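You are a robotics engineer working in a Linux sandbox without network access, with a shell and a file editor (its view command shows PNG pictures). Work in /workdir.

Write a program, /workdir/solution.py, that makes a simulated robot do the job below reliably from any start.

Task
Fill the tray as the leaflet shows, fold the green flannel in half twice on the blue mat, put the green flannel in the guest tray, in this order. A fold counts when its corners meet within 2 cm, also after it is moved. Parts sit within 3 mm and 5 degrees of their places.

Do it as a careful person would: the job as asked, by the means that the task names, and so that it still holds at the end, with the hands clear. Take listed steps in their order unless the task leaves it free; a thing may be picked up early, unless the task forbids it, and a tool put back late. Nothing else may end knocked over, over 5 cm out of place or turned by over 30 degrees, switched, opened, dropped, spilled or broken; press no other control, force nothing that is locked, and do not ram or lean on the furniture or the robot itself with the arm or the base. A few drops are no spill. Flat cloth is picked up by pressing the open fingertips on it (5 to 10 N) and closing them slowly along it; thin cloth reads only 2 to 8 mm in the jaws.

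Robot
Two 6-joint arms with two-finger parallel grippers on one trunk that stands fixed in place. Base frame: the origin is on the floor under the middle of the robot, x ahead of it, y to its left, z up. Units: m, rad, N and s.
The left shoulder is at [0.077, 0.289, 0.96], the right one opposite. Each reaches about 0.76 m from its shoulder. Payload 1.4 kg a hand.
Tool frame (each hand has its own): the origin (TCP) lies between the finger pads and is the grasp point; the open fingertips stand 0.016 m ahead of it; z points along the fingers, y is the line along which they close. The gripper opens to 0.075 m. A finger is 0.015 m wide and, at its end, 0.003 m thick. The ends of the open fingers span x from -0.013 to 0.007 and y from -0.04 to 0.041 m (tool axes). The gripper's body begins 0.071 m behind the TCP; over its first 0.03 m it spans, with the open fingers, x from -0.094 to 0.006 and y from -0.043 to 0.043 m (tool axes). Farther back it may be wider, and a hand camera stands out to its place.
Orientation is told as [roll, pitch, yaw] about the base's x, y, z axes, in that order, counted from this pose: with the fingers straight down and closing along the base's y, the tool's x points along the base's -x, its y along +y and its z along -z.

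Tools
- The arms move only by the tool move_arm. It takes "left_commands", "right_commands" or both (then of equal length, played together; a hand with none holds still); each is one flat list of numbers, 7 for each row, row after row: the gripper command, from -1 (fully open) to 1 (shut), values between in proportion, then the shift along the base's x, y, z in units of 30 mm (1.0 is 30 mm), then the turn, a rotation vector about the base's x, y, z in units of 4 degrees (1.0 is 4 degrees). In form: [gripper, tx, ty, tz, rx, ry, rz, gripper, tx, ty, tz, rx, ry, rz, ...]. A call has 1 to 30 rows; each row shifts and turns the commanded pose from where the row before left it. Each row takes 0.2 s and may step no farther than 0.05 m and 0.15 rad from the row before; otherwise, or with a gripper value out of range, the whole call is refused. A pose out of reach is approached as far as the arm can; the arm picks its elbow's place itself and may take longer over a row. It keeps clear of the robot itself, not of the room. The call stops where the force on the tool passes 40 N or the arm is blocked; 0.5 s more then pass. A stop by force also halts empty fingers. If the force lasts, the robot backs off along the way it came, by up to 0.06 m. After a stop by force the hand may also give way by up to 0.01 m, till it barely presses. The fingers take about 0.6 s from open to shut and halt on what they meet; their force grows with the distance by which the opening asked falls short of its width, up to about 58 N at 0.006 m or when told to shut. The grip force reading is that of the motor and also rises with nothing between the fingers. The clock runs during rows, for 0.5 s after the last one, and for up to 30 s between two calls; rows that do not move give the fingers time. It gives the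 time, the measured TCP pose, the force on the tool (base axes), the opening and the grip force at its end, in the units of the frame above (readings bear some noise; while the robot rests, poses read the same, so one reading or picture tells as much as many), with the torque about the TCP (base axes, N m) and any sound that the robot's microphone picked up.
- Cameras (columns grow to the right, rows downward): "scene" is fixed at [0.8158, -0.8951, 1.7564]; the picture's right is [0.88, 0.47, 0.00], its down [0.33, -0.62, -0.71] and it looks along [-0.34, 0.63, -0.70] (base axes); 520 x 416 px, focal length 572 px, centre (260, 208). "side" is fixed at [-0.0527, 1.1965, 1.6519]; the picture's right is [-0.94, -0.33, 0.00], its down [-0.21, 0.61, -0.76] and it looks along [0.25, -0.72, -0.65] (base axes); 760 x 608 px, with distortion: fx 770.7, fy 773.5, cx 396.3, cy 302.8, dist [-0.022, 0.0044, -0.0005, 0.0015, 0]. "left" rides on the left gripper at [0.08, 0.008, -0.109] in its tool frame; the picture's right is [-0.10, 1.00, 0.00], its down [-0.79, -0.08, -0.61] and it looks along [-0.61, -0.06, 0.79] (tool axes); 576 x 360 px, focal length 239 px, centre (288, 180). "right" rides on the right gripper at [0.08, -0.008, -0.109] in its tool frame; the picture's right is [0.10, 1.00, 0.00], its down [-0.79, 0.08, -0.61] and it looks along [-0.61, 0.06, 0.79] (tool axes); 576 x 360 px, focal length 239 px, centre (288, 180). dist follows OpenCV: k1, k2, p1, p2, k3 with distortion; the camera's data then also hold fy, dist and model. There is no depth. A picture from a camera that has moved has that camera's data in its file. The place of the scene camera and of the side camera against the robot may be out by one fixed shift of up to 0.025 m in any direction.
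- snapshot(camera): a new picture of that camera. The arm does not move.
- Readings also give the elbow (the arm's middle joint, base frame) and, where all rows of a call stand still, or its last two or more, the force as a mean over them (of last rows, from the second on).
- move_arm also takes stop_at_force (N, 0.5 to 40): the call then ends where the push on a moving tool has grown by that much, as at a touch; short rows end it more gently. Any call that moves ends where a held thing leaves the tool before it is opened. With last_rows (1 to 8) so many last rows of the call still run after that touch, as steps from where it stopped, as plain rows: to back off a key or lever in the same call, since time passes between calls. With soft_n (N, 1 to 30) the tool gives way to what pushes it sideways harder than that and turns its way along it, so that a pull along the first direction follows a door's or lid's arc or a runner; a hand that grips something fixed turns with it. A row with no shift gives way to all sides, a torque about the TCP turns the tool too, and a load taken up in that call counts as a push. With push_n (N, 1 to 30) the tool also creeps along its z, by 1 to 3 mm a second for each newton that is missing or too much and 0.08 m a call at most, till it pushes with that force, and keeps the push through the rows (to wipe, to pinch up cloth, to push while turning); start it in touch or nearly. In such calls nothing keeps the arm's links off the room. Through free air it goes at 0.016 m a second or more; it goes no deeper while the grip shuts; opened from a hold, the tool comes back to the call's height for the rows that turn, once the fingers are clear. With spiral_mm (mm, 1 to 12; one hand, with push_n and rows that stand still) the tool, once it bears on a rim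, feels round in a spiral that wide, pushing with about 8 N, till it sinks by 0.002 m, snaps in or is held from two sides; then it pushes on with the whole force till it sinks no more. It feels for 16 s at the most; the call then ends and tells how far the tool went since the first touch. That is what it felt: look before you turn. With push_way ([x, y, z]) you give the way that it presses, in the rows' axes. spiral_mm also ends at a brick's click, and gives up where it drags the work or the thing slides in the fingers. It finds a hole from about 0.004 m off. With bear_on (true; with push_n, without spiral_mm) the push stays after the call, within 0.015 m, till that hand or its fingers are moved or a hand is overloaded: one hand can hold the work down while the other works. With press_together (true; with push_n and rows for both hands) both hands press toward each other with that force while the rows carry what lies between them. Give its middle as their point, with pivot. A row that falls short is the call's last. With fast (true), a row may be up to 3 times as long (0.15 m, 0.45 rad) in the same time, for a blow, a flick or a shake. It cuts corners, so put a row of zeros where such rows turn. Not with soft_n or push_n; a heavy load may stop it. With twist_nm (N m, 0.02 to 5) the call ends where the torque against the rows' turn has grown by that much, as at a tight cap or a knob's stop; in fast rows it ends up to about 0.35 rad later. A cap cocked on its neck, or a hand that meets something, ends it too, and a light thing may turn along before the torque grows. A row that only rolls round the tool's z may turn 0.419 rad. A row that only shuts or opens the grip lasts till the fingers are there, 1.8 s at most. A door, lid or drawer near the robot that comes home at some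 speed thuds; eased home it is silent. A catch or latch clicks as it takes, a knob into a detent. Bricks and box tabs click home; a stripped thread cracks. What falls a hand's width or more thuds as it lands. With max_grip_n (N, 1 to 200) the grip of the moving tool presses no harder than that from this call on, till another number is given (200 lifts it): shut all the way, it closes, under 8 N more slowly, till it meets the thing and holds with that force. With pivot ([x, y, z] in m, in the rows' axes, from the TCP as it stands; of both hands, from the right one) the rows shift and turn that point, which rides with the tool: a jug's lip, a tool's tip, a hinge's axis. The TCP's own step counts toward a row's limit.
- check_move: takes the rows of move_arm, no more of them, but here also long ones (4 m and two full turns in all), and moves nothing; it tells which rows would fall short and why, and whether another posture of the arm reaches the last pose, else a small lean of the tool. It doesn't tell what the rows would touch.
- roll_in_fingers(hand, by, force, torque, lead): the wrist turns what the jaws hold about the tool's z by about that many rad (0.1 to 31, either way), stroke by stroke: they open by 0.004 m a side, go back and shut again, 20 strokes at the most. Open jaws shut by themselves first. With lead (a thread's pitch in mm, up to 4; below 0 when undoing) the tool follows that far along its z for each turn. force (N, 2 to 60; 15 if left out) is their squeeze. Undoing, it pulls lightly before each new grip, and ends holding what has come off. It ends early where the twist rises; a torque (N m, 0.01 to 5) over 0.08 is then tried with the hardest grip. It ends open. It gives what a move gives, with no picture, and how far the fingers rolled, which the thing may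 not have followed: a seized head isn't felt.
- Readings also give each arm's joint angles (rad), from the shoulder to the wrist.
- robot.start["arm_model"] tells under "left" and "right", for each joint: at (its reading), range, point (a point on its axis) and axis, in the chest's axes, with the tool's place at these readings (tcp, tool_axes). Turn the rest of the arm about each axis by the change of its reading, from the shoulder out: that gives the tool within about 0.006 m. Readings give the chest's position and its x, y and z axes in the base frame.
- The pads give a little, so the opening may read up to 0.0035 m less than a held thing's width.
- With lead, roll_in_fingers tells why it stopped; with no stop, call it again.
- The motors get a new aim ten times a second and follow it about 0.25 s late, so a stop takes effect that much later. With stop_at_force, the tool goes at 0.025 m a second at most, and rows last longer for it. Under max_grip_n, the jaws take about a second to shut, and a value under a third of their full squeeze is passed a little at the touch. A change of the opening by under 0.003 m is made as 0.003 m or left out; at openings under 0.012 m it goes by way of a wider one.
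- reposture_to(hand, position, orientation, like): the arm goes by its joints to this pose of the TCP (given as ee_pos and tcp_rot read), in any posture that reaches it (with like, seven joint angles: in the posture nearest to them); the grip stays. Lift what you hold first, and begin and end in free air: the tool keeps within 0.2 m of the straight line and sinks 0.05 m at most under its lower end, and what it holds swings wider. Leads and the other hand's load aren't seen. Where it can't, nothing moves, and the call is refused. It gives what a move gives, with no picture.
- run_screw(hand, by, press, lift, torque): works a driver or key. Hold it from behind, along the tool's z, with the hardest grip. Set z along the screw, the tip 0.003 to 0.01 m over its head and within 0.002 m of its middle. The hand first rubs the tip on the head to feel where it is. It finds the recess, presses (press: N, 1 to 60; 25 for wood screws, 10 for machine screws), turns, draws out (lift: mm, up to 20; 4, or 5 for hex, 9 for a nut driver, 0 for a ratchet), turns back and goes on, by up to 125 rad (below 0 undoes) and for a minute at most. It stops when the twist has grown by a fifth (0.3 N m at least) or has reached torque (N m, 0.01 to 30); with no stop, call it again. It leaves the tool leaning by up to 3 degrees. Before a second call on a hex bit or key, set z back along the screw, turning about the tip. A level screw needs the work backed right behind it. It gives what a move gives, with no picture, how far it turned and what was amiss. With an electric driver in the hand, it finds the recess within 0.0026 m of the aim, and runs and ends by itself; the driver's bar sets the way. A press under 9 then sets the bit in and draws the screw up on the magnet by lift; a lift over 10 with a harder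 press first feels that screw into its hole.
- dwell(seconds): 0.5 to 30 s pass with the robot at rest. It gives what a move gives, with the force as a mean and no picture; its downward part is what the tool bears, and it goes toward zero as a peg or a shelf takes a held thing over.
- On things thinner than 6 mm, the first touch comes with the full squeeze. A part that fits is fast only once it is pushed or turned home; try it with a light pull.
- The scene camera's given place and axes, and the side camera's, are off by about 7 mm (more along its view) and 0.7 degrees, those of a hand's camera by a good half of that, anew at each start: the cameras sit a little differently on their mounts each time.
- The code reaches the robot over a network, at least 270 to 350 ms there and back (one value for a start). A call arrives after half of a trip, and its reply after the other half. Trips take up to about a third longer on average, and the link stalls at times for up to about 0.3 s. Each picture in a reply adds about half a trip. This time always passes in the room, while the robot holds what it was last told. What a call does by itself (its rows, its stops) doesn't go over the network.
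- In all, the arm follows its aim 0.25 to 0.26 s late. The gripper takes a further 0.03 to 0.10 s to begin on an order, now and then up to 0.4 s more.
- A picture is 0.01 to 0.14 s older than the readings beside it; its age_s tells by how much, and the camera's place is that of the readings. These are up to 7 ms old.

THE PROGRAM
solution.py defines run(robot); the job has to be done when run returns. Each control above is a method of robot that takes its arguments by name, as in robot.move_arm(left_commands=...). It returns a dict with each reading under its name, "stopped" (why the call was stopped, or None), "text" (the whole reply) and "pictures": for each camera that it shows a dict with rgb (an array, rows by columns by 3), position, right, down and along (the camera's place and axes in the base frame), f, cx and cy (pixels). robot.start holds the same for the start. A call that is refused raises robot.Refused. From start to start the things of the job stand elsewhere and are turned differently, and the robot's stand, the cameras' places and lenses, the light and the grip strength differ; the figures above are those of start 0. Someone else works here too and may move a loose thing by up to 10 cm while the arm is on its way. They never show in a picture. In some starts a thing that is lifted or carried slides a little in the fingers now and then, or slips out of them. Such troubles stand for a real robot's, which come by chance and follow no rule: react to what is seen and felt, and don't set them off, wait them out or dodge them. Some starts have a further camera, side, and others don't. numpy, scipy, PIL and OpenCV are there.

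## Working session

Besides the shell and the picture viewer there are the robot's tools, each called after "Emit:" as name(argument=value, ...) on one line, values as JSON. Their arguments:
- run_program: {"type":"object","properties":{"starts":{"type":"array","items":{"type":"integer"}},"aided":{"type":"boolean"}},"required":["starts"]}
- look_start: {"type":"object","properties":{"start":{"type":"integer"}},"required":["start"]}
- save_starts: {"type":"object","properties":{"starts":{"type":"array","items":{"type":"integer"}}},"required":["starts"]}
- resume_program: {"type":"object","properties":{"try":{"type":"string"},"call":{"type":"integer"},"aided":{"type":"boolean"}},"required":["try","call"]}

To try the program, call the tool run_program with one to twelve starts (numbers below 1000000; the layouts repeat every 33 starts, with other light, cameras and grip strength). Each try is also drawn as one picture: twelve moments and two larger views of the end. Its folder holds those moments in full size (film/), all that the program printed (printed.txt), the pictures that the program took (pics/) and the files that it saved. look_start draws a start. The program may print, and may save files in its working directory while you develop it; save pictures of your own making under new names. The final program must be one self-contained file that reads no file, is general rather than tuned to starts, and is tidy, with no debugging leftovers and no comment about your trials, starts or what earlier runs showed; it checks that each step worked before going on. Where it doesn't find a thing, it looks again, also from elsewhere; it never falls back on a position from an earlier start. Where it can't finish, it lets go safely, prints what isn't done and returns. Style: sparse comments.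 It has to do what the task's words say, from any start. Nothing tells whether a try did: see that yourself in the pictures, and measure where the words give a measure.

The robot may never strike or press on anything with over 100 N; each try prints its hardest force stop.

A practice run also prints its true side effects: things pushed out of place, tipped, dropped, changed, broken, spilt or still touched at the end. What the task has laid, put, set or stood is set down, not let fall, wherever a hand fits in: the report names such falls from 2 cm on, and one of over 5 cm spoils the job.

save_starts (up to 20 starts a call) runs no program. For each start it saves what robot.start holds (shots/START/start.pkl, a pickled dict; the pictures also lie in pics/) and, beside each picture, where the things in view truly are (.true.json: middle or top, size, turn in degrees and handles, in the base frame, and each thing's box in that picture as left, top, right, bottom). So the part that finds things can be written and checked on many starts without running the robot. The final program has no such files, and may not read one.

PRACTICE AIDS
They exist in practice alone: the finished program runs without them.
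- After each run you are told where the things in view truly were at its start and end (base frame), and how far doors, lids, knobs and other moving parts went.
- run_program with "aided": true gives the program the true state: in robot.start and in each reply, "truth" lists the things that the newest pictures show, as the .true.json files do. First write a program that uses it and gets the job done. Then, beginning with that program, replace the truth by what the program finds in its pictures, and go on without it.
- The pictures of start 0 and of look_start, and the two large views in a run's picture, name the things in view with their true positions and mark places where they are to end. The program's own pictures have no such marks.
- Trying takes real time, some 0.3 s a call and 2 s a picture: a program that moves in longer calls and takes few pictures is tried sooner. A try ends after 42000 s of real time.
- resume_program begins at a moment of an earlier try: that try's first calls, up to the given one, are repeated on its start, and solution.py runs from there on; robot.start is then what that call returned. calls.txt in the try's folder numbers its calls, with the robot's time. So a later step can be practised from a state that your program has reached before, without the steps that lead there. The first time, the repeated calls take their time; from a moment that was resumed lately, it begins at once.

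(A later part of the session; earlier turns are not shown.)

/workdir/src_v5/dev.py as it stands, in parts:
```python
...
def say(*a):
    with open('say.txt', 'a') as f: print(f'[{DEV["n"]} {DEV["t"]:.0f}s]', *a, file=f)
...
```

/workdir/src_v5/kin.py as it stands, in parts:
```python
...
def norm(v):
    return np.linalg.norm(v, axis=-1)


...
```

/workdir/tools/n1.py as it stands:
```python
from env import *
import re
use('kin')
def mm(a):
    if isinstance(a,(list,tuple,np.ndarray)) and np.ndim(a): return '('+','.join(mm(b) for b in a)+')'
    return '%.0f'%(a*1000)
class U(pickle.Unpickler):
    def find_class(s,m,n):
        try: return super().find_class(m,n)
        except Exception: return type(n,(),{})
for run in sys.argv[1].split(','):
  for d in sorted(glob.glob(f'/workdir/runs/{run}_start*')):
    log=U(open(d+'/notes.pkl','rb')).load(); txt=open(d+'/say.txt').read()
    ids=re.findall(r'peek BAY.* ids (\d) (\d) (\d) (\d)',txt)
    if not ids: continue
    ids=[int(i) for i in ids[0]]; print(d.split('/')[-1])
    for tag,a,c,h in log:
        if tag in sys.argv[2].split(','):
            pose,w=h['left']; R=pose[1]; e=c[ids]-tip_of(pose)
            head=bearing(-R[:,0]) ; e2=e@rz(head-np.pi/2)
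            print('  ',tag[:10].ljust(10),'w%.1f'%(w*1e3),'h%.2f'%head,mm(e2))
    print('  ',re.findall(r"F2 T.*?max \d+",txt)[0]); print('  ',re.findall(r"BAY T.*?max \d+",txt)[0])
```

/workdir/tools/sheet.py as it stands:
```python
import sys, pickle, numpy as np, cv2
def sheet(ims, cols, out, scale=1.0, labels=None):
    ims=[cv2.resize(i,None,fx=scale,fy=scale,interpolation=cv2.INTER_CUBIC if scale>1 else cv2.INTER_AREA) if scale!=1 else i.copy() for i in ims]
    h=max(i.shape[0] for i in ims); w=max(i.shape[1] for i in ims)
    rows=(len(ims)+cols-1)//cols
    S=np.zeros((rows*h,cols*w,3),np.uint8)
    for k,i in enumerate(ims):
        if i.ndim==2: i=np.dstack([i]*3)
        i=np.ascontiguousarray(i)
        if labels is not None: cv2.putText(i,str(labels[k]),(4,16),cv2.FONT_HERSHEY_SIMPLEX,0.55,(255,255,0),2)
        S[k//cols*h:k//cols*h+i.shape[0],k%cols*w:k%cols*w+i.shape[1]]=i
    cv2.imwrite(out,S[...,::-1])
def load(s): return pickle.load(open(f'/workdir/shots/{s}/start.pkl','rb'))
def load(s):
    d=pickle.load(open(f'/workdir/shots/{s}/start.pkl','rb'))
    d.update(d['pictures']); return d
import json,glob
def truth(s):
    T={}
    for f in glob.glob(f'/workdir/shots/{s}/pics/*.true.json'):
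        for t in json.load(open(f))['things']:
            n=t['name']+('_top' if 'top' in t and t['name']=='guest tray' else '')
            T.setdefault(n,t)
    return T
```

```bash
cd /workdir && grep -h " LAY " runs/047_start*/say.txt | cut -c1-120 | wc -l; for s in 1 3 4 7 12 13 14 16 17 19 27 31; do echo "== $s"; grep -h " LAY " runs/047_start$s/say.txt | cut -c1-100; done | head -230
```

```text
215
== 1
[79 189s] LAY 260 -0.075 -0.4 0.2 (84,-48,3) (-26,27,5) 315
[84 200s] LAY 260 -0.025 0 0 (65,-48,3) (-16,37,4) 317
[89 211s] LAY 260 -0.065 0 0 (77,-54,3) (-27,25,4) 318
[94 222s] LAY 260 -0.025 -0.4 0.2 (64,-49,3) (-21,33,4) 317
[99 234s] LAY 260 -0.075 -0.8 0.0 (76,-59,3) (-21,21,4) 318
[104 245s] LAY 260 -0.04 0.35 -0.2 (59,-49,3) (-19,35,4) 317
[109 256s] LAY 260 -0.075 -0.4 0.2 (87,-60,3) (-27,17,4) 318
[195 458s] LAY 260 -0.075 -0.4 0.2 (28,-70,8) (-28,9,3) 316
[226 547s] LAY 285 -0.075 -0.4 0.2 (27,-34,3) (6,-4,3) 314
[231 557s] LAY 285 -0.025 0 0 (9,-25,3) (-6,2,3) 314
[236 568s] LAY 285 -0.065 0 0 (19,-22,3) (9,6,3) 314
[241 578s] LAY 285 -0.025 -0.4 0.2 (14,-26,3) (-6,-1,3) 312
[246 590s] LAY 285 -0.075 -0.8 0.0 (28,-24,3) (13,1,3) 313
[251 601s] LAY 285 -0.04 0.35 -0.2 (-0,-16,3) (-5,10,3) 314
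[256 612s] LAY 285 -0.075 -0.4 0.2 (24,-25,3) (2,0,3) 313
== 3
[77 168s] LAY 260 -0.075 -0.4 0.2 (184,263,130) (-30,45,12) 240
[82 179s] LAY 260 -0.025 0 0 (182,258,129) (-34,33,12) 240
[87 190s] LAY 260 -0.065 0 0 (184,259,129) (-41,30,12) 246
[92 201s] LAY 260 -0.025 -0.4 0.2 (181,262,127) (-43,37,13) 250
[97 213s] LAY 260 -0.075 -0.8 0.0 (184,265,127) (-40,38,12) 247
[102 224s] LAY 260 -0.04 0.35 -0.2 (187,268,125) (-36,31,10) 245
[107 235s] LAY 260 -0.075 -0.4 0.2 (187,269,125) (-46,30,12) 253
[128 286s] LAY 260 -0.075 -0.4 0.2 (-32,-64,3) (-59,22,4) 318
[157 360s] LAY 285 -0.075 -0.4 0.2 (24,-18,4) (19,13,7) 313
[162 370s] LAY 285 -0.025 0 0 (17,-17,4) (10,15,7) 314
[167 381s] LAY 285 -0.065 0 0 (29,-13,4) (27,16,7) 313
[172 391s] LAY 285 -0.025 -0.4 0.2 (20,-22,4) (3,12,7) 314
[177 403s] LAY 285 -0.075 -0.8 0.0 (20,-14,4) (19,17,7) 314
[182 414s] LAY 285 -0.04 0.35 -0.2 (6,-12,4) (6,20,7) 314
[187 426s] LAY 285 -0.075 -0.4 0.2 (18,-14,4) (10,18,7) 314
[429 1068s] LAY 260 -0.075 -0.4 0.2 (17,-47,13) (-48,36,3) 316
[458 1149s] LAY 285 -0.075 -0.4 0.2 (26,-17,6) (29,12,3) 311
== 4
[79 199s] LAY 260 -0.075 -0.4 0.2 (47,-37,5) (-16,43,5) 311
[84 210s] LAY 260 -0.025 0 0 (72,-19,5) (-3,48,5) 302
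[89 222s] LAY 260 -0.065 0 0 (40,-22,4) (-14,55,4) 305
[94 234s] LAY 260 -0.025 -0.4 0.2 (70,-24,4) (-11,44,5) 304
[99 246s] LAY 260 -0.075 -0.8 0.0 (42,-33,3) (-13,47,4) 309
[104 257s] LAY 260 -0.04 0.35 -0.2 (37,115,3) (-12,34,4) 153
[109 269s] LAY 260 -0.075 -0.4 0.2 (15,113,3) (-26,44,4) 162
[158 396s] LAY 285 -0.075 -0.4 0.2 (104,-54,3) (32,-23,4) 317
[163 407s] LAY 285 -0.025 0 0 (102,-50,3) (32,-18,4) 318
[168 419s] LAY 285 -0.065 0 0 (95,-50,3) (29,-17,4) 317
[173 429s] LAY 285 -0.025 -0.4 0.2 (103,-51,3) (33,-21,4) 317
[178 442s] LAY 285 -0.075 -0.8 0.0 (102,-50,3) (34,-18,4) 317
[183 453s] LAY 285 -0.04 0.35 -0.2 (89,-46,3) (35,-14,5) 317
[188 464s] LAY 285 -0.075 -0.4 0.2 (94,-46,3) (34,-14,4) 317
[196 480s] LAY 285 -0.075 -0.4 0.2 (90,-47,3) (32,-15,4) 318
[204 494s] LAY 285 -0.075 -0.4 0.2 (87,-47,3) (35,-13,4) 315
[212 510s] LAY 285 -0.075 -0.4 0.2 (86,-49,3) (34,-15,4) 317
[220 525s] LAY 260 -0.075 -0.4 0.2 (49,-54,3) (-12,-9,5) 318
[248 604s] LAY 285 -0.075 -0.4 0.2 (15,-4,4) (36,23,3) 313
[430 1064s] LAY 260 -0.075 -0.4 0.2 (-10,-24,17) (-15,57,3) 309
[459 1147s] LAY 285 -0.075 -0.4 0.2 (9,-18,3) (19,10,11) 311
== 7
[208 571s] LAY 260 -0.075 -0.4 0.2 (206,176,135) (138,14,3) 162
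[213 582s] LAY 260 -0.025 0 0 (206,185,135) (124,-6,3) 159
[218 595s] LAY 260 -0.065 0 0 (207,186,133) (120,-8,3) 161
[223 606s] LAY 260 -0.025 -0.4 0.2 (207,187,132) (115,-8,3) 163
[228 619s] LAY 260 -0.075 -0.8 0.0 (208,187,133) (123,-2,3) 162
[233 630s] LAY 260 -0.04 0.35 -0.2 (205,187,131) (128,1,3) 159
[238 642s] LAY 260 -0.075 -0.4 0.2 (206,188,132) (122,21,3) 165
[361 950s] LAY 260 -0.075 -0.4 0.2 (-10,-11,3) (-10,83,3) 317
[391 1034s] LAY 285 -0.075 -0.4 0.2 (56,-38,9) (17,-7,3) 312
[396 1045s] LAY 285 -0.025 0 0 (48,-36,9) (13,-3,3) 313
[401 1057s] LAY 285 -0.065 0 0 (57,-32,8) (21,1,3) 313
[406 1068s] LAY 285 -0.025 -0.4 0.2 (64,-36,8) (17,-4,3) 314
[411 1080s] LAY 285 -0.075 -0.8 0.0 (67,-36,8) (22,-6,3) 313
[416 1091s] LAY 285 -0.04 0.35 -0.2 (36,-30,8) (13,3,3) 313
[421 1103s] LAY 285 -0.075 -0.4 0.2 (77,-38,8) (17,-6,3) 314
[429 1118s] LAY 285 -0.075 -0.4 0.2 (88,-36,8) (14,-6,3) 316
[437 1134s] LAY 285 -0.075 -0.4 0.2 (73,-37,8) (17,-4,3) 315
[445 1149s] LAY 285 -0.075 -0.4 0.2 (78,-33,8) (19,-1,3) 315
[453 1164s] LAY 260 -0.075 -0.4 0.2 (19,-40,9) (-22,3,3) 314
== 12
[144 347s] LAY 260 -0.075 -0.4 0.2 (-26,-52,3) (-25,34,6) 316
[149 358s] LAY 260 -0.025 0 0 (-26,-64,3) (-48,23,6) 316
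[154 370s] LAY 260 -0.065 0 0 (-24,-56,3) (-32,30,6) 316
[159 380s] LAY 260 -0.025 -0.4 0.2 (-36,-61,3) (-52,28,6) 317
[164 393s] LAY 260 -0.075 -0.8 0.0 (-39,-47,3) (-24,44,6) 319
[169 404s] LAY 260 -0.04 0.35 -0.2 (-25,-64,3) (-45,24,6) 316
[174 416s] LAY 260 -0.075 -0.4 0.2 (-33,-48,3) (-28,38,6) 317
[203 496s] LAY 285 -0.075 -0.4 0.2 (14,-14,3) (15,19,3) 314
[208 507s] LAY 285 -0.025 0 0 (9,-9,3) (16,24,3) 314
[213 518s] LAY 285 -0.065 0 0 (17,-10,3) (18,24,3) 314
[218 528s] LAY 285 -0.025 -0.4 0.2 (12,-9,3) (13,22,3) 312
[223 541s] LAY 285 -0.075 -0.8 0.0 (11,-7,3) (19,25,3) 312
[228 551s] LAY 285 -0.04 0.35 -0.2 (11,-7,3) (17,26,3) 313
[233 563s] LAY 285 -0.075 -0.4 0.2 (0,-4,3) (11,27,3) 313
[306 743s] LAY 260 -0.075 -0.4 0.2 (5,-14,3) (-20,51,3) 291
[409 998s] LAY 260 -0.075 -0.4 0.2 (18,-38,7) (-18,51,3) 316
[438 1084s] LAY 285 -0.075 -0.4 0.2 (48,-31,8) (21,3,3) 314
== 13
[79 194s] LAY 260 -0.075 -0.4 0.2 (45,-48,3) (-17,41,5) 318
[84 205s] LAY 260 -0.025 0 0 (65,-21,3) (5,39,3) 289
[89 217s] LAY 260 -0.065 0 0 (53,-50,3) (-16,34,4) 317
[94 228s] LAY 260 -0.025 -0.4 0.2 (53,-24,3) (-5,47,3) 300
[99 241s] LAY 260 -0.075 -0.8 0.0 (38,-56,3) (-23,33,3) 318
[104 252s] LAY 260 -0.04 0.35 -0.2 (50,-48,3) (-11,37,3) 315
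[109 264s] LAY 260 -0.075 -0.4 0.2 (36,-48,3) (-13,40,3) 317
[194 483s] LAY 260 -0.075 -0.4 0.2 (188,65,3) (15,7,8) 220
[300 764s] LAY 260 -0.075 -0.4 0.2 (196,226,120) (1,35,9) 221
[321 816s] LAY 260 -0.075 -0.4 0.2 (16,-47,3) (8,43,3) 317
[350 895s] LAY 285 -0.075 -0.4 0.2 (35,-22,6) (14,10,3) 314
[355 906s] LAY 285 -0.025 0 0 (21,-19,6) (9,15,4) 314
[360 917s] LAY 285 -0.065 0 0 (14,-18,6) (18,20,4) 314
[365 927s] LAY 285 -0.025 -0.4 0.2 (19,-17,6) (18,18,4) 314
[370 940s] LAY 285 -0.075 -0.8 0.0 (41,-23,6) (25,12,4) 314
[375 951s] LAY 285 -0.04 0.35 -0.2 (13,-12,6) (18,24,4) 315
[380 963s] LAY 285 -0.075 -0.4 0.2 (28,-21,6) (5,14,3) 315
== 14
[104 277s] LAY 260 -0.075 -0.4 0.2 (-31,-30,3) (-32,62,4) 318
[109 288s] LAY 260 -0.025 0 0 (-1,-26,3) (-16,61,3) 314
[114 300s] LAY 260 -0.065 0 0 (-26,-29,3) (-25,63,3) 318
[119 311s] LAY 260 -0.025 -0.4 0.2 (-20,-34,3) (-25,61,3) 319
[124 324s] LAY 260 -0.075 -0.8 0.0 (-44,-27,3) (-31,66,3) 319
[129 335s] LAY 260 -0.04 0.35 -0.2 (3,-30,3) (-6,54,3) 310
[134 347s] LAY 260 -0.075 -0.4 0.2 (-32,-35,3) (-35,57,3) 318
[162 428s] LAY 260 -0.075 -0.4 0.2 (-11,-38,3) (-33,9,3) 315
[191 508s] LAY 285 -0.075 -0.4 0.2 (-2,-11,3) (7,20,3) 316
[196 518s] LAY 285 -0.025 0 0 (3,-13,3) (5,17,3) 314
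[201 529s] LAY 285 -0.065 0 0 (7,-12,3) (12,20,3) 315
[206 540s] LAY 285 -0.025 -0.4 0.2 (-2,-9,3) (11,22,3) 316
[211 552s] LAY 285 -0.075 -0.8 0.0 (1,-9,3) (10,22,3) 315
[216 563s] LAY 285 -0.04 0.35 -0.2 (2,-15,3) (-3,15,3) 315
[221 575s] LAY 285 -0.075 -0.4 0.2 (-5,-6,3) (7,26,3) 317
[229 590s] LAY 285 -0.075 -0.4 0.2 (3,-5,3) (16,25,3) 314
== 16
[79 176s] LAY 260 -0.075 -0.4 0.2 (40,-79,8) (-40,1,3) 316
[84 187s] LAY 260 -0.025 0 0 (50,-82,8) (-38,-5,3) 317
[89 199s] LAY 260 -0.065 0 0 (43,-81,8) (-41,-1,3) 317
[94 210s] LAY 260 -0.025 -0.4 0.2 (40,-81,8) (-41,-3,3) 316
[99 222s] LAY 260 -0.075 -0.8 0.0 (32,-76,8) (-37,6,3) 317
[104 234s] LAY 260 -0.04 0.35 -0.2 (52,-85,8) (-31,-5,3) 317
[109 246s] LAY 260 -0.075 -0.4 0.2 (33,-79,8) (-40,-0,3) 316
[138 326s] LAY 285 -0.075 -0.4 0.2 (22,-19,3) (20,12,3) 313
[143 337s] LAY 285 -0.025 0 0 (18,-16,3) (17,14,3) 313
[148 348s] LAY 285 -0.065 0 0 (24,-17,3) (25,15,3) 313
[153 359s] LAY 285 -0.025 -0.4 0.2 (17,-12,3) (23,16,3) 312
[158 371s] LAY 285 -0.075 -0.8 0.0 (14,-13,3) (24,16,3) 312
[163 382s] LAY 285 -0.04 0.35 -0.2 (11,-17,3) (14,14,3) 313
[168 394s] LAY 285 -0.075 -0.4 0.2 (8,-11,3) (18,19,3) 312
[241 590s] LAY 260 -0.075 -0.4 0.2 (23,-48,3) (-23,39,4) 315
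[270 667s] LAY 285 -0.075 -0.4 0.2 (62,-36,8) (3,-9,3) 315
[278 682s] LAY 285 -0.075 -0.4 0.2 (53,-33,8) (9,-5,3) 315
[286 696s] LAY 285 -0.075 -0.4 0.2 (69,-31,8) (6,-7,3) 314
[294 711s] LAY 285 -0.075 -0.4 0.2 (71,-33,8) (6,-8,3) 314
[302 726s] LAY 260 -0.075 -0.4 0.2 (25,-40,8) (-31,-1,3) 317
[330 800s] LAY 285 -0.075 -0.4 0.2 (17,-18,3) (20,17,4) 315
== 17
[78 180s] LAY 260 -0.075 -0.4 0.2 (41,-41,7) (-8,46,10) 314
[83 192s] LAY 260 -0.025 0 0 (36,-43,7) (-8,45,10) 315
[88 204s] LAY 260 -0.065 0 0 (30,-40,7) (-5,48,10) 315
[93 216s] LAY 260 -0.025 -0.4 0.2 (28,-42,7) (-9,46,10) 315
[98 228s] LAY 260 -0.075 -0.8 0.0 (28,-38,7) (1,47,10) 314
[103 240s] LAY 260 -0.04 0.35 -0.2 (42,-44,7) (-2,41,10) 315
[108 252s] LAY 260 -0.075 -0.4 0.2 (33,-41,7) (-6,44,10) 314
[139 340s] LAY 285 -0.075 -0.4 0.2 (70,-47,3) (8,-21,7) 315
[144 351s] LAY 285 -0.025 0 0 (56,-44,3) (2,-18,6) 315
[149 363s] LAY 285 -0.065 0 0 (56,-45,3) (-4,-18,6) 316
[154 374s] LAY 285 -0.025 -0.4 0.2 (66,-46,3) (6,-17,6) 318
[159 387s] LAY 285 -0.075 -0.8 0.0 (73,-46,3) (4,-20,6) 317
[164 398s] LAY 285 -0.04 0.35 -0.2 (61,-42,3) (-2,-14,6) 317
[169 410s] LAY 285 -0.075 -0.4 0.2 (78,-46,3) (4,-21,6) 318
[177 425s] LAY 285 -0.075 -0.4 0.2 (80,-43,3) (3,-18,6) 317
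[185 441s] LAY 285 -0.075 -0.4 0.2 (70,-45,3) (2,-18,6) 317
[193 456s] LAY 285 -0.075 -0.4 0.2 (63,-40,3) (4,-12,6) 317
[201 472s] LAY 260 -0.075 -0.4 0.2 (48,-47,3) (-25,-12,5) 317
[230 539s] LAY 285 -0.075 -0.4 0.2 (7,-16,4) (4,15,9) 317
[448 1165s] LAY 260 -0.075 -0.4 0.2 (-21,-18,4) (-13,72,8) 315
== 19
[79 183s] LAY 260 -0.075 -0.4 0.2 (34,-75,3) (-36,6,13) 314
[84 194s] LAY 260 -0.025 0 0 (26,-73,3) (-40,10,13) 315
[89 206s] LAY 260 -0.065 0 0 (41,-77,3) (-39,5,13) 315
[94 218s] LAY 260 -0.025 -0.4 0.2 (33,-78,3) (-39,7,13) 317
[99 231s] LAY 260 -0.075 -0.8 0.0 (31,-78,3) (-42,7,13) 317
[104 242s] LAY 260 -0.04 0.35 -0.2 (40,-80,3) (-40,4,13) 316
[109 254s] LAY 260 -0.075 -0.4 0.2 (37,-81,3) (-41,-0,13) 315
[138 337s] LAY 285 -0.075 -0.4 0.2 (11,-9,3) (27,25,5) 315
[143 348s] LAY 285 -0.025 0 0 (6,-6,3) (13,25,5) 313
[148 360s] LAY 285 -0.065 0 0 (5,-3,3) (19,29,5) 314
[153 371s] LAY 285 -0.025 -0.4 0.2 (8,-4,3) (12,24,5) 312
[158 383s] LAY 285 -0.075 -0.8 0.0 (13,-4,3) (29,29,5) 314
[163 395s] LAY 285 -0.04 0.35 -0.2 (13,-7,3) (18,26,5) 313
[168 407s] LAY 285 -0.075 -0.4 0.2 (13,-4,3) (16,27,5) 312
[377 992s] LAY 260 -0.075 -0.4 0.2 (48,1,3) (-27,-44,5) 183
[462 1209s] LAY 260 -0.075 -0.4 0.2 (153,-66,3) (14,-0,8) 316
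[502 1326s] LAY 260 -0.075 -0.4 0.2 (148,41,4) (266,9,50) 235
[522 1386s] LAY 260 -0.075 -0.4 0.2 (146,25,4) (242,4,32) 233
== 27
[77 185s] LAY 260 -0.075 -0.4 0.2 (196,255,123) (-30,51,20) 244
[82 196s] LAY 260 -0.025 0 0 (199,254,123) (-31,50,16) 246
[87 208s] LAY 260 -0.065 0 0 (198,253,124) (-29,46,14) 246
[92 219s] LAY 260 -0.025 -0.4 0.2 (194,255,124) (-33,48,19) 248
[97 232s] LAY 260 -0.075 -0.8 0.0 (198,254,123) (-31,51,17) 246
[102 243s] LAY 260 -0.04 0.35 -0.2 (196,253,123) (-25,48,14) 244
[107 255s] LAY 260 -0.075 -0.4 0.2 (197,256,123) (-36,45,18) 248
[175 437s] LAY 260 -0.075 -0.4 0.2 (-32,-24,3) (-12,62,3) 317
[205 517s] LAY 285 -0.075 -0.4 0.2 (14,-13,4) (10,13,3) 314
[210 528s] LAY 285 -0.025 0 0 (37,-17,4) (17,14,3) 316
[215 540s] LAY 285 -0.065 0 0 (22,-10,4) (8,19,3) 316
[220 550s] LAY 285 -0.025 -0.4 0.2 (34,-12,4) (15,17,3) 316
[225 563s] LAY 285 -0.075 -0.8 0.0 (27,-11,4) (15,19,3) 316
[230 574s] LAY 285 -0.04 0.35 -0.2 (28,-15,4) (9,16,3) 317
[235 585s] LAY 285 -0.075 -0.4 0.2 (12,-7,4) (11,23,3) 316
[304 756s] LAY 260 -0.075 -0.4 0.2 (-36,12,3) (5,89,3) 317
[333 840s] LAY 285 -0.075 -0.4 0.2 (10,-15,3) (-8,9,3) 314
== 31
[84 205s] LAY 260 -0.075 -0.4 0.2 (50,-41,11) (-9,42,12) 312
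[89 216s] LAY 260 -0.025 0 0 (25,-40,10) (-16,46,11) 314
[94 228s] LAY 260 -0.065 0 0 (34,-38,11) (-13,49,11) 313
[99 239s] LAY 260 -0.025 -0.4 0.2 (20,-41,10) (-19,49,11) 314
[104 252s] LAY 260 -0.075 -0.8 0.0 (35,-38,10) (-4,50,11) 314
[109 263s] LAY 260 -0.04 0.35 -0.2 (32,-39,10) (-1,50,11) 313
[114 274s] LAY 260 -0.075 -0.4 0.2 (38,-42,11) (-9,44,11) 312
[144 352s] LAY 285 -0.075 -0.4 0.2 (42,-32,3) (15,3,5) 315
[149 362s] LAY 285 -0.025 0 0 (29,-22,3) (17,12,5) 313
[154 373s] LAY 285 -0.065 0 0 (21,-17,3) (19,19,5) 314
[159 384s] LAY 285 -0.025 -0.4 0.2 (38,-24,3) (14,9,5) 314
[164 397s] LAY 285 -0.075 -0.8 0.0 (49,-24,3) (24,10,5) 314
[169 407s] LAY 285 -0.04 0.35 -0.2 (21,-11,3) (22,22,5) 314
[174 418s] LAY 285 -0.075 -0.4 0.2 (25,-19,3) (20,15,5) 313
[299 768s] LAY 260 -0.075 -0.4 0.2 (-63,-14,-23) (-55,61,0) 313
[431 1103s] LAY 260 -0.075 -0.4 0.2 (-15,7,7) (-3,92,9) 314
[460 1174s] LAY 285 -0.075 -0.4 0.2 (38,-23,3) (19,6,3) 313
```

```bash
cd /workdir && for s in 1 3 4 7 12 13 14 16 17 19 27 31; do echo "== $s"; grep -hE "F1 T-B|F2 0|RELAY|HOP|TROUBLE|hop failed" runs/047_start$s/say.txt | sed -e 's/ quad .*//' -e 's/| T .*//' -e "s/B moved.*//" | cut -c1-190; done
```

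```text
== 1
[138 318s] TROUBLE no free way for the left arm [spread pick take hover] 
[280 664s] F1 T-B (12,0,8) T'-B' (6,-4,7) 
[298 709s] F2 0.15 0.06 ((-1,4),(-1,10),(8,-9)) z(3,9,27,19) max 21
[320 768s] RELAY w4.4 ((-1,4),(-1,10),(8,-9)) z(3,9,27,19) max 21 => ((3,3),(-7,21),(9,0)) z(3,9,23,20) max 26
[342 823s] RELAY w7.0 ((3,3),(-7,21),(9,0)) z(3,9,23,20) max 26 => ((19,-3),(-9,14),(11,-6)) z(3,9,22,17) max 33
[367 896s] HOP apex plain 75 w9.5 ((19,-3),(-9,14),(11,-6)) z(3,9,22,17) max 33 => ((29,-15),(8,-19),(15,-36)) z(6,4,23,6) max 39
== 3
[211 481s] F1 T-B (10,2,5) T'-B' (4,-1,6) 
[229 526s] F2 0.15 0.06 ((4,6),(-2,11),(5,-13)) z(4,11,43,30) max 25
[243 561s] RELAY w7.7 ((4,6),(-2,11),(5,-13)) z(4,11,43,30) max 25 => ((6,3),(-8,25),(22,7)) z(3,9,38,23) max 35
[257 590s] RELAY w7.9 ((6,3),(-8,25),(22,7)) z(3,9,38,23) max 35 => ((2,1),(-10,17),(2,-4)) z(3,9,22,21) max 24
[274 635s] HOP close plain 62 w8.8 ((2,1),(-10,17),(2,-4)) z(3,9,22,21) max 24 => ((4,-3),(-5,10),(4,-13)) z(4,15,33,21) max 25
[297 689s] HOP near plain 75 w11.9 ((4,-3),(-5,10),(4,-13)) z(4,15,33,21) max 25 => ((3,3),(3,10),(9,-10)) z(3,9,19,13) max 21
[320 742s] HOP far plain 75 w8.6 ((3,3),(3,10),(9,-10)) z(3,9,19,13) max 21 => ((-8,-27),(-13,-29),(-8,-44)) z(2,7,19,7) max 45
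[331 764s] TROUBLE the flannel is not in the fingers [spread take_tail pick take] 
[482 1218s] F1 T-B (14,0,8) T'-B' (-4,0,4) 
[500 1273s] F2 0.15 0.072 ((13,0),(-2,0),(-1,-15)) z(3,9,26,13) max 21
== 4
[215 513s] TROUBLE the lower half does not lie flat [one_round fold_once] 
[272 659s] F1 T-B (21,-1,5) T'-B' (-11,-4,2) 
[290 706s] F2 0.15 0.06 ((19,0),(8,9),(-2,5)) z(3,8,42,33) max 22
[307 742s] HOP spine plain 75 w11.2 ((19,0),(8,9),(-2,5)) z(3,8,42,33) max 22 => ((6,9),(3,19),(-1,13)) z(3,9,27,17) max 19
[330 797s] HOP close plain 62 w8.3 ((6,9),(3,19),(-1,13)) z(3,9,27,17) max 19 => ((8,4),(14,0),(6,1)) z(12,23,52,43) max 14
[352 855s] RELAY w5.8 ((8,4),(14,0),(6,1)) z(12,23,52,43) max 14 => ((3,11),(-13,35),(0,13)) z(3,9,42,17) max 37
[366 886s] RELAY w2.5 ((3,11),(-13,35),(0,13)) z(3,9,42,17) max 37 => ((3,11),(-16,41),(-2,14)) z(3,9,38,16) max 44
[483 1206s] F1 T-B (15,-7,6) T'-B' (16,-6,-1) 
[501 1258s] F2 0.15 0.072 ((13,-6),(1,-8),(3,-19)) z(3,9,21,16) max 19
== 7
[448 1152s] TROUBLE the lower half does not lie flat [one_round fold_once] 
== 12
[257 621s] F1 T-B (21,-5,5) T'-B' (44,-10,5) 
[462 1146s] F1 T-B (0,6,5) T'-B' (-9,-1,8) 
[480 1193s] F2 0.15 0.072 ((-8,9),(-4,10),(-21,-5)) z(7,5,40,28) max 23
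== 13
[138 337s] TROUBLE no free way for the left arm [spread pick take hover] 
[404 1016s] F1 T-B (16,0,3) T'-B' (2,-3,7) 
[422 1064s] F2 0.25 0.06 ((13,0),(-3,16),(2,-1)) z(4,9,40,35) max 23
[445 1124s] HOP near high 62 w13.3 ((13,0),(-3,16),(2,-1)) z(4,9,40,35) max 23 => ((0,1),(3,11),(8,-8)) z(3,9,24,17) max 20
[467 1182s] RELAY w7.1 ((0,1),(3,11),(8,-8)) z(3,9,24,17) max 20 => ((1,2),(-3,30),(2,7)) z(3,9,24,15) max 30
[481 1212s] RELAY w7.8 ((1,2),(-3,30),(2,7)) z(3,9,24,15) max 30 => ((1,1),(3,21),(12,2)) z(3,9,22,15) max 21
== 14
[157 416s] TROUBLE a corner is doubled [one_round fold_once take_near_corners] 
[253 640s] F1 T-B (17,-5,5) T'-B' (-1,-7,6) 
[271 688s] F2 0.15 0.06 ((15,-4),(-2,6),(-1,2)) z(3,9,45,39) max 20
[291 740s] RELAY w8.3 ((15,-4),(-2,6),(-1,2)) z(3,9,45,39) max 20 => ((10,-4),(-9,12),(-7,8)) z(3,7,29,24) max 25
[308 785s] HOP apex plain 75 w10.1 ((10,-4),(-9,12),(-7,8)) z(3,7,29,24) max 25 => ((20,-13),(6,9),(12,-5)) z(3,9,22,18) max 26
[322 816s] RELAY w6.7 ((20,-13),(6,9),(12,-5)) z(3,9,22,18) max 26 => ((20,-11),(2,13),(13,-5)) z(3,9,22,18) max 30
[347 879s] HOP near plain 62 w7.6 ((20,-11),(2,13),(13,-5)) z(3,9,22,18) max 30 => ((19,-20),(18,1),(18,-18)) z(9,12,48,33) max 28
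[364 920s] HOP near high 62 w10.8 ((19,-20),(18,1),(18,-18)) z(9,12,48,33) max 28 => ((24,-21),(26,-5),(22,-15)) z(3,9,27,19) max 32
[381 956s] HOP spine plain 75 w12.0 ((24,-21),(26,-5),(22,-15)) z(3,9,27,19) max 32 => ((-27,-4),(-26,10),(-27,11)) z(3,27,33,27) max 29
[406 1021s] HOP near plain 62 w8.7 ((-27,-4),(-26,10),(-27,11)) z(3,27,33,27) max 29 => ((1,-14),(11,-14),(2,-7)) z(3,34,41,42) max 18
[423 1072s] HOP far plain 75 w12.2 ((1,-14),(11,-14),(2,-7)) z(3,34,41,42) max 18 => ((10,19),(9,31),(6,29)) z(3,11,24,19) max 32
[462 1166s] TROUBLE the left hand was stopped on its way [spread pick take hover] 
== 16
[192 462s] F1 T-B (29,1,6) T'-B' (0,-1,8) 
[297 714s] TROUBLE the lower half does not lie flat [one_round fold_once] 
[354 853s] F1 T-B (18,-2,8) T'-B' (-4,-5,5) 
[372 900s] F2 0.25 0.06 ((10,-3),(-1,12),(0,3)) z(3,11,26,14) max 19
[389 936s] HOP close plain 75 w11.8 ((10,-3),(-1,12),(0,3)) z(3,11,26,14) max 19 => ((-7,5),(-9,18),(-12,10)) z(3,9,19,12) max 20
[413 995s] HOP near rolled 62 w13.3 ((-7,5),(-9,18),(-12,10)) z(3,9,19,12) max 20 => ((4,-6),(-8,10),(-8,1)) z(3,9,16,10) max 20
[438 1056s] HOP near high 75 w11.6 ((4,-6),(-8,10),(-8,1)) z(3,9,16,10) max 20 => ((6,-5),(-2,18),(-4,6)) z(3,10,16,11) max 24
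[460 1112s] RELAY w7.3 ((6,-5),(-2,18),(-4,6)) z(3,10,16,11) max 24 => ((6,-4),(-6,23),(-3,7)) z(3,11,19,11) max 30
[480 1166s] RELAY w7.1 ((6,-4),(-6,23),(-3,7)) z(3,11,19,11) max 30 => ((7,-4),(-3,22),(11,6)) z(3,9,27,14) max 28
[503 1221s] HOP far plain 75 w12.0 ((7,-4),(-3,22),(11,6)) z(3,9,27,14) max 28 => ((14,-16),(-8,13),(-1,-5)) z(3,10,14,8) max 36
== 17
[196 459s] TROUBLE the lower half does not lie flat [one_round fold_once] 
[254 599s] F1 T-B (21,5,6) T'-B' (11,-1,4) 
[272 647s] F2 0.15 0.06 ((12,5),(-6,8),(3,-3)) z(3,9,17,14) max 18
[290 694s] HOP near rolled 75 w10.9 ((12,5),(-6,8),(3,-3)) z(3,9,17,14) max 18 => ((18,-3),(-5,14),(6,-7)) z(3,8,7,12) max 29
[312 759s] RELAY w7.1 ((18,-3),(-5,14),(6,-7)) z(3,8,7,12) max 29 => ((18,-2),(-2,22),(19,-1)) z(3,9,9,15) max 31
[334 820s] RELAY w7.5 ((18,-2),(-2,22),(19,-1)) z(3,9,9,15) max 31 => ((19,-2),(-1,22),(18,5)) z(3,9,6,14) max 31
[351 862s] HOP near plain 62 w8.2 ((19,-2),(-1,22),(18,5)) z(3,9,6,14) max 31 => ((30,-10),(20,8),(37,-10)) z(3,9,11,15) max 38
== 19
[192 462s] F1 T-B (14,6,7) T'-B' (3,2,12) 
[210 510s] F2 0.15 0.06 ((15,7),(-2,11),(-1,-12)) z(3,9,38,23) max 25
[232 568s] RELAY w8.4 ((15,7),(-2,11),(-1,-12)) z(3,9,38,23) max 25 => ((12,7),(-13,29),(18,10)) z(3,8,30,28) max 36
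[254 626s] RELAY w5.7 ((12,7),(-13,29),(18,10)) z(3,8,30,28) max 36 => ((7,4),(-14,27),(2,4)) z(3,9,17,12) max 31
[277 682s] HOP far plain 75 w11.1 ((7,4),(-14,27),(2,4)) z(3,9,17,12) max 31 => ((-26,-5),(-43,20),(-31,2)) z(3,5,4,3) max 47
[406 1058s] TROUBLE the flannel lies out of reach [spread pick] 
== 27
[116 271s] TROUBLE the flannel lies out of reach [spread pick] 
[255 632s] F1 T-B (29,-15,9) T'-B' (-3,-19,6) 
[355 898s] F1 T-B (13,1,7) T'-B' (5,-3,6) 
[373 961s] F2 0.25 0.06 ((7,2),(-10,14),(-4,0)) z(3,9,22,16) max 21
[399 1026s] HOP near high 75 w10.4 ((7,2),(-10,14),(-4,0)) z(3,9,22,16) max 21 => ((2,4),(-11,24),(-10,7)) z(3,9,15,11) max 26
[420 1083s] RELAY w7.6 ((2,4),(-11,24),(-10,7)) z(3,9,15,11) max 26 => ((2,4),(-12,12),(-2,-6)) z(3,9,19,13) max 21
[437 1118s] HOP near high 62 w8.3 ((2,4),(-12,12),(-2,-6)) z(3,9,19,13) max 21 => ((4,6),(-7,24),(3,3)) z(3,9,18,15) max 25
[457 1172s] RELAY w6.1 ((4,6),(-7,24),(3,3)) z(3,9,18,15) max 25 => ((3,5),(-1,10),(8,-6)) z(3,9,22,13) max 18
[483 1242s] HOP near rolled 75 w11.2 ((3,5),(-1,10),(8,-6)) z(3,9,22,13) max 18 => ((-4,13),(-11,17),(1,1)) z(3,7,18,12) max 20
== 31
[198 490s] F1 T-B (4,3,19) T'-B' (-1,-21,10) 
[216 536s] F2 0.25 0.06 ((9,10),(44,33),(75,51)) z(3,33,22,13) max 91
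[482 1221s] F1 T-B (6,1,12) T'-B' (5,0,11) 
[500 1268s] F2 0.25 0.06 ((4,1),(4,19),(16,2)) z(3,10,22,16) max 21
```

```bash
cd /workdir && cat tools/n2.py; cat tools/c2.py; cat tools/env.py; cat > tools/n5.py <<'EOF'
import pickle, numpy as np, glob, re, sys
np.set_printoptions(precision=0, suppress=True, linewidth=200)
for d in sorted(glob.glob('../runs/047_start*')):
    L = open(d + '/say.txt').read().split('\n')
    last = None
    for l in L:
        m = re.search(r'(F2|RELAY|HOP) .*?(\(\([-\d,()]+\)) z(\([-\d,]+\)) max (\d+) quad (\(.*\))$', l)
        if not m: continue
        rel = re.findall(r'\(\([-\d,()]+\) z\([-\d,]+\)', l)[-1].split(' z'); z = eval(rel[1]); rel = np.array(eval(rel[0])); q = np.array(eval(m.group(5)), float)
        if m.group(1) == 'RELAY':
            r0, q0, z0 = last
            ahead = q0[1] - q0[0] + q0[2] - q0[3]; ahead /= np.linalg.norm(ahead); along = np.array([-ahead[1], ahead[0]])
            cmd = 55 * ahead + 40 * along - (q0[0] + 60 * ahead + 48 * along)
            w = re.search(r' w([\d.]+)', l).group(1)
            print(d[-7:], 'w', w, 'cmd', cmd, 'dT', rel[0] - r0[0], "dB'", rel[1] - r0[1] - cmd, "dT'", rel[2] - r0[2] - cmd, 'z', z0, z, "q0-T'", q0[0] - r0[2], 'ang', np.degrees(np.arctan2(ahead[1], ahead[0])).round())
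        last = rel, q, z
EOF
cd tools && python n5.py
```

```text
exec(open('n1.py').read().split('for run in')[0])
for run in sys.argv[1].split(','):
  for d in sorted(glob.glob(f'/workdir/runs/{run}_start*')):
    log=U(open(d+'/notes.pkl','rb')).load(); txt=open(d+'/say.txt').read()
    ids=re.findall(r'peek F2.* ids (\d) (\d) (\d) (\d)',txt)
    if not ids: continue
    ids=[int(i) for i in ids[0]]; out=[d.split('/')[-1][4:].ljust(8)]
    for tag,a,c,h in log:
        if tag in ('end taken','down2') and len(out)<3:
            pose,w=h['left']; e=c[ids]-tip_of(pose)
            out.append('w%.1f '%(w*1e3)+mm(e[2:])+(' T-B'+mm(c[ids[1]]-c[ids[0]])+' tip-B'+mm(-e[0]) if tag=='down2' else ''))
    print(*out); print('        ',re.findall(r"F1 (T-B.*?) B moved",txt.split('end taken')[0])[-1],re.findall(r"F2 T.*?max \d+",txt)[0])
from c1 import *
import os
# whole-packet crops: c2.py HALF SIZE cols run:start:n,n
half=float(sys.argv[1]); size=int(sys.argv[2]); cols=int(sys.argv[3]); ims=[];lab=[]
for a in sys.argv[4:]:
    run,s,ns=a.split(':')
    for v in views(f'{run}_start{s}',[int(n) for n in ns.split(',')]):
        t=[t for t in v.truth if t['name']=='green flannel']
        if not t: continue
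        if hasattr(v,'world'):
            C=tcorners(v,int(s)); c=C.mean(0)+(np.array(t[0]['centre'])-np.mean(t[0]['own_corners'],0))*float(os.environ.get('K',1))
        else: C=np.array(t[0]['own_corners']); c=np.array(t[0]['centre'])
        im,f=crop(v,c,half,size)
        for u,col in zip(f(v.project(C)),((255,0,0),(255,255,0),(0,255,255),(255,0,255))): cv2.circle(im,tuple(np.round(u).astype(int)),2,col,-1)
        ims.append(im[::-1,::-1] if v.camera in('left','right') else im); lab.append(f'{s}:{v.n}')
sheet(ims,cols,'../v/a.png',1,lab)
import sys; sys.path[:0]=['/workdir/tools']
from sheet import *
def use(*names):
    g=sys._getframe(1).f_globals
    for n in names: exec(compile(open(f'/workdir/src/{n}.py').read(),f'/workdir/src/{n}.py','exec'),g)
np.set_printoptions(precision=4,suppress=True,linewidth=170)
def ortho(v,x0,x1,y0,y1,z,res,img=None):
    xs=np.arange(x1,x0,-res); ys=np.arange(y1,y0,-res)
    P=np.stack(np.broadcast_arrays(xs[:,None],ys[None],z),-1)
    uv=v.project(P).astype(np.float32)
    return cv2.remap(v.rgb if img is None else img,uv,None,cv2.INTER_CUBIC)
_start1 w 4.4 cmd [-3.  3.] dT [ 4 -1] dB' [-3.  8.] dT' [4. 6.] z (3, 9, 27, 19) (3, 9, 23, 20) q0-T' [-10.  -2.] ang 3.0
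_start1 w 7.0 cmd [ 2. -9.] dT [16 -6] dB' [-4.  2.] dT' [-0.  3.] z (3, 9, 23, 20) (3, 9, 22, 17) q0-T' [-16.   1.] ang 2.0
start13 w 7.1 cmd [-3.  1.] dT [1 1] dB' [-3. 18.] dT' [-3. 14.] z (3, 9, 24, 17) (3, 9, 24, 15) q0-T' [-10.  -1.] ang -3.0
start13 w 7.8 cmd [ 0. -7.] dT [ 0 -1] dB' [ 6. -2.] dT' [10.  2.] z (3, 9, 24, 15) (3, 9, 22, 15) q0-T' [-8. -8.] ang -5.0
start14 w 8.3 cmd [-3. -6.] dT [-5  0] dB' [-4. 12.] dT' [-3. 12.] z (3, 9, 45, 39) (3, 7, 29, 24) q0-T' [-2. -4.] ang -5.0
start14 w 6.7 cmd [-1. 10.] dT [0 2] dB' [-3. -6.] dT' [  2. -10.] z (3, 9, 22, 18) (3, 9, 22, 18) q0-T' [-15. -14.] ang 8.0
start16 w 7.3 cmd [ 4. -3.] dT [0 1] dB' [-8.  8.] dT' [-3.  4.] z (3, 10, 16, 11) (3, 11, 19, 11) q0-T' [ -6. -10.] ang -8.0
start16 w 7.1 cmd [ 6. -3.] dT [1 0] dB' [-3.  2.] dT' [8. 2.] z (3, 11, 19, 11) (3, 9, 27, 14) q0-T' [ -9. -11.] ang -7.0
start17 w 7.1 cmd [ 6. -1.] dT [0 1] dB' [-3.  9.] dT' [7. 7.] z (3, 8, 7, 12) (3, 9, 9, 15) q0-T' [-19.   1.] ang -14.0
start17 w 7.5 cmd [ 1. -9.] dT [1 0] dB' [-0.  9.] dT' [-2. 15.] z (3, 9, 9, 15) (3, 9, 6, 14) q0-T' [-27.   3.] ang -14.0
start19 w 8.4 cmd [-4.  7.] dT [-3  0] dB' [-7. 11.] dT' [23. 15.] z (3, 9, 38, 23) (3, 8, 30, 28) q0-T' [ 0. -3.] ang -2.0
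start19 w 5.7 cmd [  2. -10.] dT [-5 -3] dB' [-3.  8.] dT' [-18.   4.] z (3, 8, 30, 28) (3, 9, 17, 12) q0-T' [-26.  -8.] ang -4.0
start27 w 7.6 cmd [ 8. -7.] dT [0 0] dB' [-9. -5.] dT' [ 0. -6.] z (3, 9, 15, 11) (3, 9, 19, 13) q0-T' [-4. -7.] ang -10.0
start27 w 6.1 cmd [10. -9.] dT [-1 -1] dB' [-4. -5.] dT' [-5. -0.] z (3, 9, 18, 15) (3, 9, 22, 13) q0-T' [-20.  -1.] ang -13.0
_start3 w 7.7 cmd [-2. 11.] dT [ 2 -3] dB' [-4.  3.] dT' [19.  9.] z (4, 11, 43, 30) (3, 9, 38, 23) q0-T' [-8. -6.] ang 3.0
_start3 w 7.9 cmd [ 1. -6.] dT [-4 -2] dB' [-3. -2.] dT' [-21.  -5.] z (3, 9, 38, 23) (3, 9, 22, 21) q0-T' [-28.  -9.] ang 1.0
_start4 w 5.8 cmd [-17.   1.] dT [-5  7] dB' [-10.  34.] dT' [11. 11.] z (12, 23, 52, 43) (3, 9, 42, 17) q0-T' [  6. -10.] ang 1.0
_start4 w 2.5 cmd [ 2. -2.] dT [0 0] dB' [-5.  8.] dT' [-4.  3.] z (3, 9, 42, 17) (3, 9, 38, 16) q0-T' [ -7. -19.] ang -0.0
```

```bash
cd /workdir && grep -h "peek F2" runs/047_start{1,3,13,16,17,27}/say.txt | head -40; grep -c "peek" runs/04[567]_start*/say.txt | tr '\n' ' '; cat tools/c1.py; cat tools/vw.py
```

```text
[305 727s] peek F2 301 303 305 ids 1 0 2 3
[327 787s] peek F2 323 325 327 ids 1 0 2 3
[349 840s] peek F2 345 347 349 ids 1 0 2 3
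[374 915s] peek F2 370 372 374 ids 1 0 2 3
[279 649s] peek F2 277 279 ids 1 0 2 3
[302 703s] peek F2 300 302 ids 1 0 2 3
[505 1288s] peek F2 503 505 ids 2 3 1 0
[427 1078s] peek F2 425 427 ids 3 0 2 1
[452 1144s] peek F2 448 450 452 ids 3 0 2 1
[488 1231s] peek F2 484 486 488 ids 3 0 2 1
[394 950s] peek F2 392 394 ids 2 1 3 0
[420 1016s] peek F2 416 418 420 ids 2 1 3 0
[445 1074s] peek F2 441 443 445 ids 2 1 3 0
[465 1128s] peek F2 463 465 ids 2 1 3 0
[485 1180s] peek F2 483 485 ids 2 1 3 0
[297 716s] peek F2 293 295 297 ids 2 1 3 0
[319 781s] peek F2 315 317 319 ids 2 1 3 0
[380 982s] peek F2 376 378 380 ids 1 2 0 3
[405 1044s] peek F2 None 403 405 ids 1 2 0 3
[442 1134s] peek F2 440 442 ids 1 2 0 3
[464 1195s] peek F2 460 462 464 ids 1 2 0 3
[490 1262s] peek F2 486 488 490 ids 1 2 0 3
runs/045_start0/say.txt:0 runs/045_start10/say.txt:0 runs/045_start11/say.txt:0 runs/045_start15/say.txt:0 runs/045_start2/say.txt:0 runs/045_start20/say.txt:3 runs/045_start27/say.txt:3 runs/045_start31/say.txt:0 runs/045_start5/say.txt:0 runs/045_start6/say.txt:0 runs/045_start8/say.txt:0 runs/045_start9/say.txt:0 runs/046_start0/say.txt:4 runs/046_start10/say.txt:6 runs/046_start11/say.txt:4 runs/046_start15/say.txt:4 runs/046_start2/say.txt:4 runs/046_start20/say.txt:4 runs/046_start27/say.txt:6 runs/046_start31/say.txt:0 runs/046_start5/say.txt:6 runs/046_start6/say.txt:6 runs/046_start8/say.txt:4 runs/046_start9/say.txt:4 runs/047_start1/say.txt:6 runs/047_start12/say.txt:5 runs/047_start13/say.txt:5 runs/047_start14/say.txt:5 runs/047_start16/say.txt:9 runs/047_start17/say.txt:4 runs/047_start19/say.txt:6 runs/047_start27/say.txt:9 runs/047_start3/say.txt:7 runs/047_start31/say.txt:6 runs/047_start4/say.txt:6 runs/047_start7/say.txt:0 from vw import *
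def tcorners(v,s):
    t=[t for t in v.truth if t['name']=='green flannel'][0]; T=truth(s); tray=np.array(T['blue mat']['top'])-[.025,.425,0]
    w=v.world[0]; return np.array([rz(w[2])@(np.array(c)-at(tray,0))+at(w,0) for c in t['own_corners']])
def crop(v,c,half,size,gain=True):
    u=v.project(c); s=2*half*v.focal[0]/v.local(c)[2]/size
    M=np.array([[s,0,u[0]-s*size/2],[0,s,u[1]-s*size/2]])
    im=cv2.warpAffine(v.rgb,M,(size,size),flags=cv2.WARP_INVERSE_MAP|cv2.INTER_CUBIC)
    if gain: im=np.clip(im*(150/np.percentile(im[...,1],70)),0,255).astype(np.uint8)
    return im,(lambda uv:(uv-M[:,2])/s)
if __name__=='__main__':
    ims=[];lab=[]; half=float(sys.argv[1])
    for a in sys.argv[2:]:
        run,s,ns=a.split(':')
        for v in views(f'{run}_start{s}',[int(n) for n in ns.split(',')]):
            C=tcorners(v,int(s)); near=C[norm(C-v.pose[0])<norm(C-v.pose[0]).min()+.1]; im,f=crop(v,np.median(near,0),half,330)
            for u,col in zip(f(v.project(C)),((255,0,0),(255,255,0),(0,255,255),(255,0,255))): cv2.circle(im,tuple(np.round(u).astype(int)),2,col,-1)
            ims.append(im[::-1,::-1]); lab.append(f'{s}:{v.n}')
    sheet(ims,min(5,len(ims)),'../v/a.png',1,lab)
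from env import *
use('kin','cam','world')
def views(run,ns=None):
    out=[]
    with open((glob.glob(f'/workdir/runs/{run}/views.pkl') or glob.glob(f'/workdir/runs/{run}*/views.pkl'))[0],'rb') as f:
        while True:
            try: d=pickle.load(f)
            except EOFError: break
            if ns is not None and d['n'] not in ns: continue
            v=object.__new__(View); v.__dict__.update(d); v.maps={}; v.rgb=cv2.imdecode(d['png'],1)
            v.colour = v.rgb.astype(np.float32) + 4
            v.light = v.colour[..., 0] + v.colour[..., 1]
            v.blue = (v.colour[..., 2] - v.colour[..., 0]) / (1.5 * np.percentile(v.colour[::4, ::4], 75))
            v.free = np.ones(v.rgb.shape[:2], np.uint8)
            logs=np.log(cv2.GaussianBlur(v.colour,(0,0),0.8)); v.hues=(logs[...,1:2]-logs[...,::2]-getattr(v,'cast',0)).astype(np.float32)
            if hasattr(v,'mount'): v.mask_gripper(v.mount,v.opening)
            out.append(v)
    return out
def tile(v,w=400,h=260):
    im=v.rgb
    if v.camera in('scene','side'):
        t=[t for t in v.truth or [] if t['name']=='green flannel']
        c=v.project(np.array(t[0]['centre']) if t else np.array([.38,.33,.8]))
        s=0.5*v.focal[0]/norm(v.pose[0]-[.38,.33,.8])/h*1.1
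        return cv2.warpAffine(im,np.array([[s,0,c[0]-s*w/2],[0,s,c[1]-s*h/2]]),(w,h),flags=cv2.WARP_INVERSE_MAP|cv2.INTER_CUBIC)
    return cv2.resize(im,(w,round(w*360/576)),interpolation=cv2.INTER_AREA)
if __name__=='__main__':
    V=views(sys.argv[1],[int(n) for n in sys.argv[2].split(',') if n] if ',' in sys.argv[2] else range(int(sys.argv[2]),int(sys.argv[3])+1))
    if ',' in sys.argv[2]: ns=[int(n) for n in sys.argv[2].split(',') if n]; V=[v for v in V if v.n in ns]
    else:
        lo,hi=int(sys.argv[2]),int(sys.argv[3])
        cams=sys.argv[4].split(',') if len(sys.argv)>4 else None
        V=[v for v in V if lo<=v.n<=hi and (cams is None or v.camera in cams)]
    V=V[:24]
    sheet([tile(v) for v in V],min(4,len(V)),'/workdir/v/a.png',1,[f'{v.n} {v.camera}' for v in V]); print([v.n for v in V])
```

```bash
cd /workdir/tools && K=0.55 python c2.py 0.12 380 4 047:1:303,325,347,372 047:16:392,418,443,463 047:27:378,403,462,488 && echo ok
```

```text
ok
```

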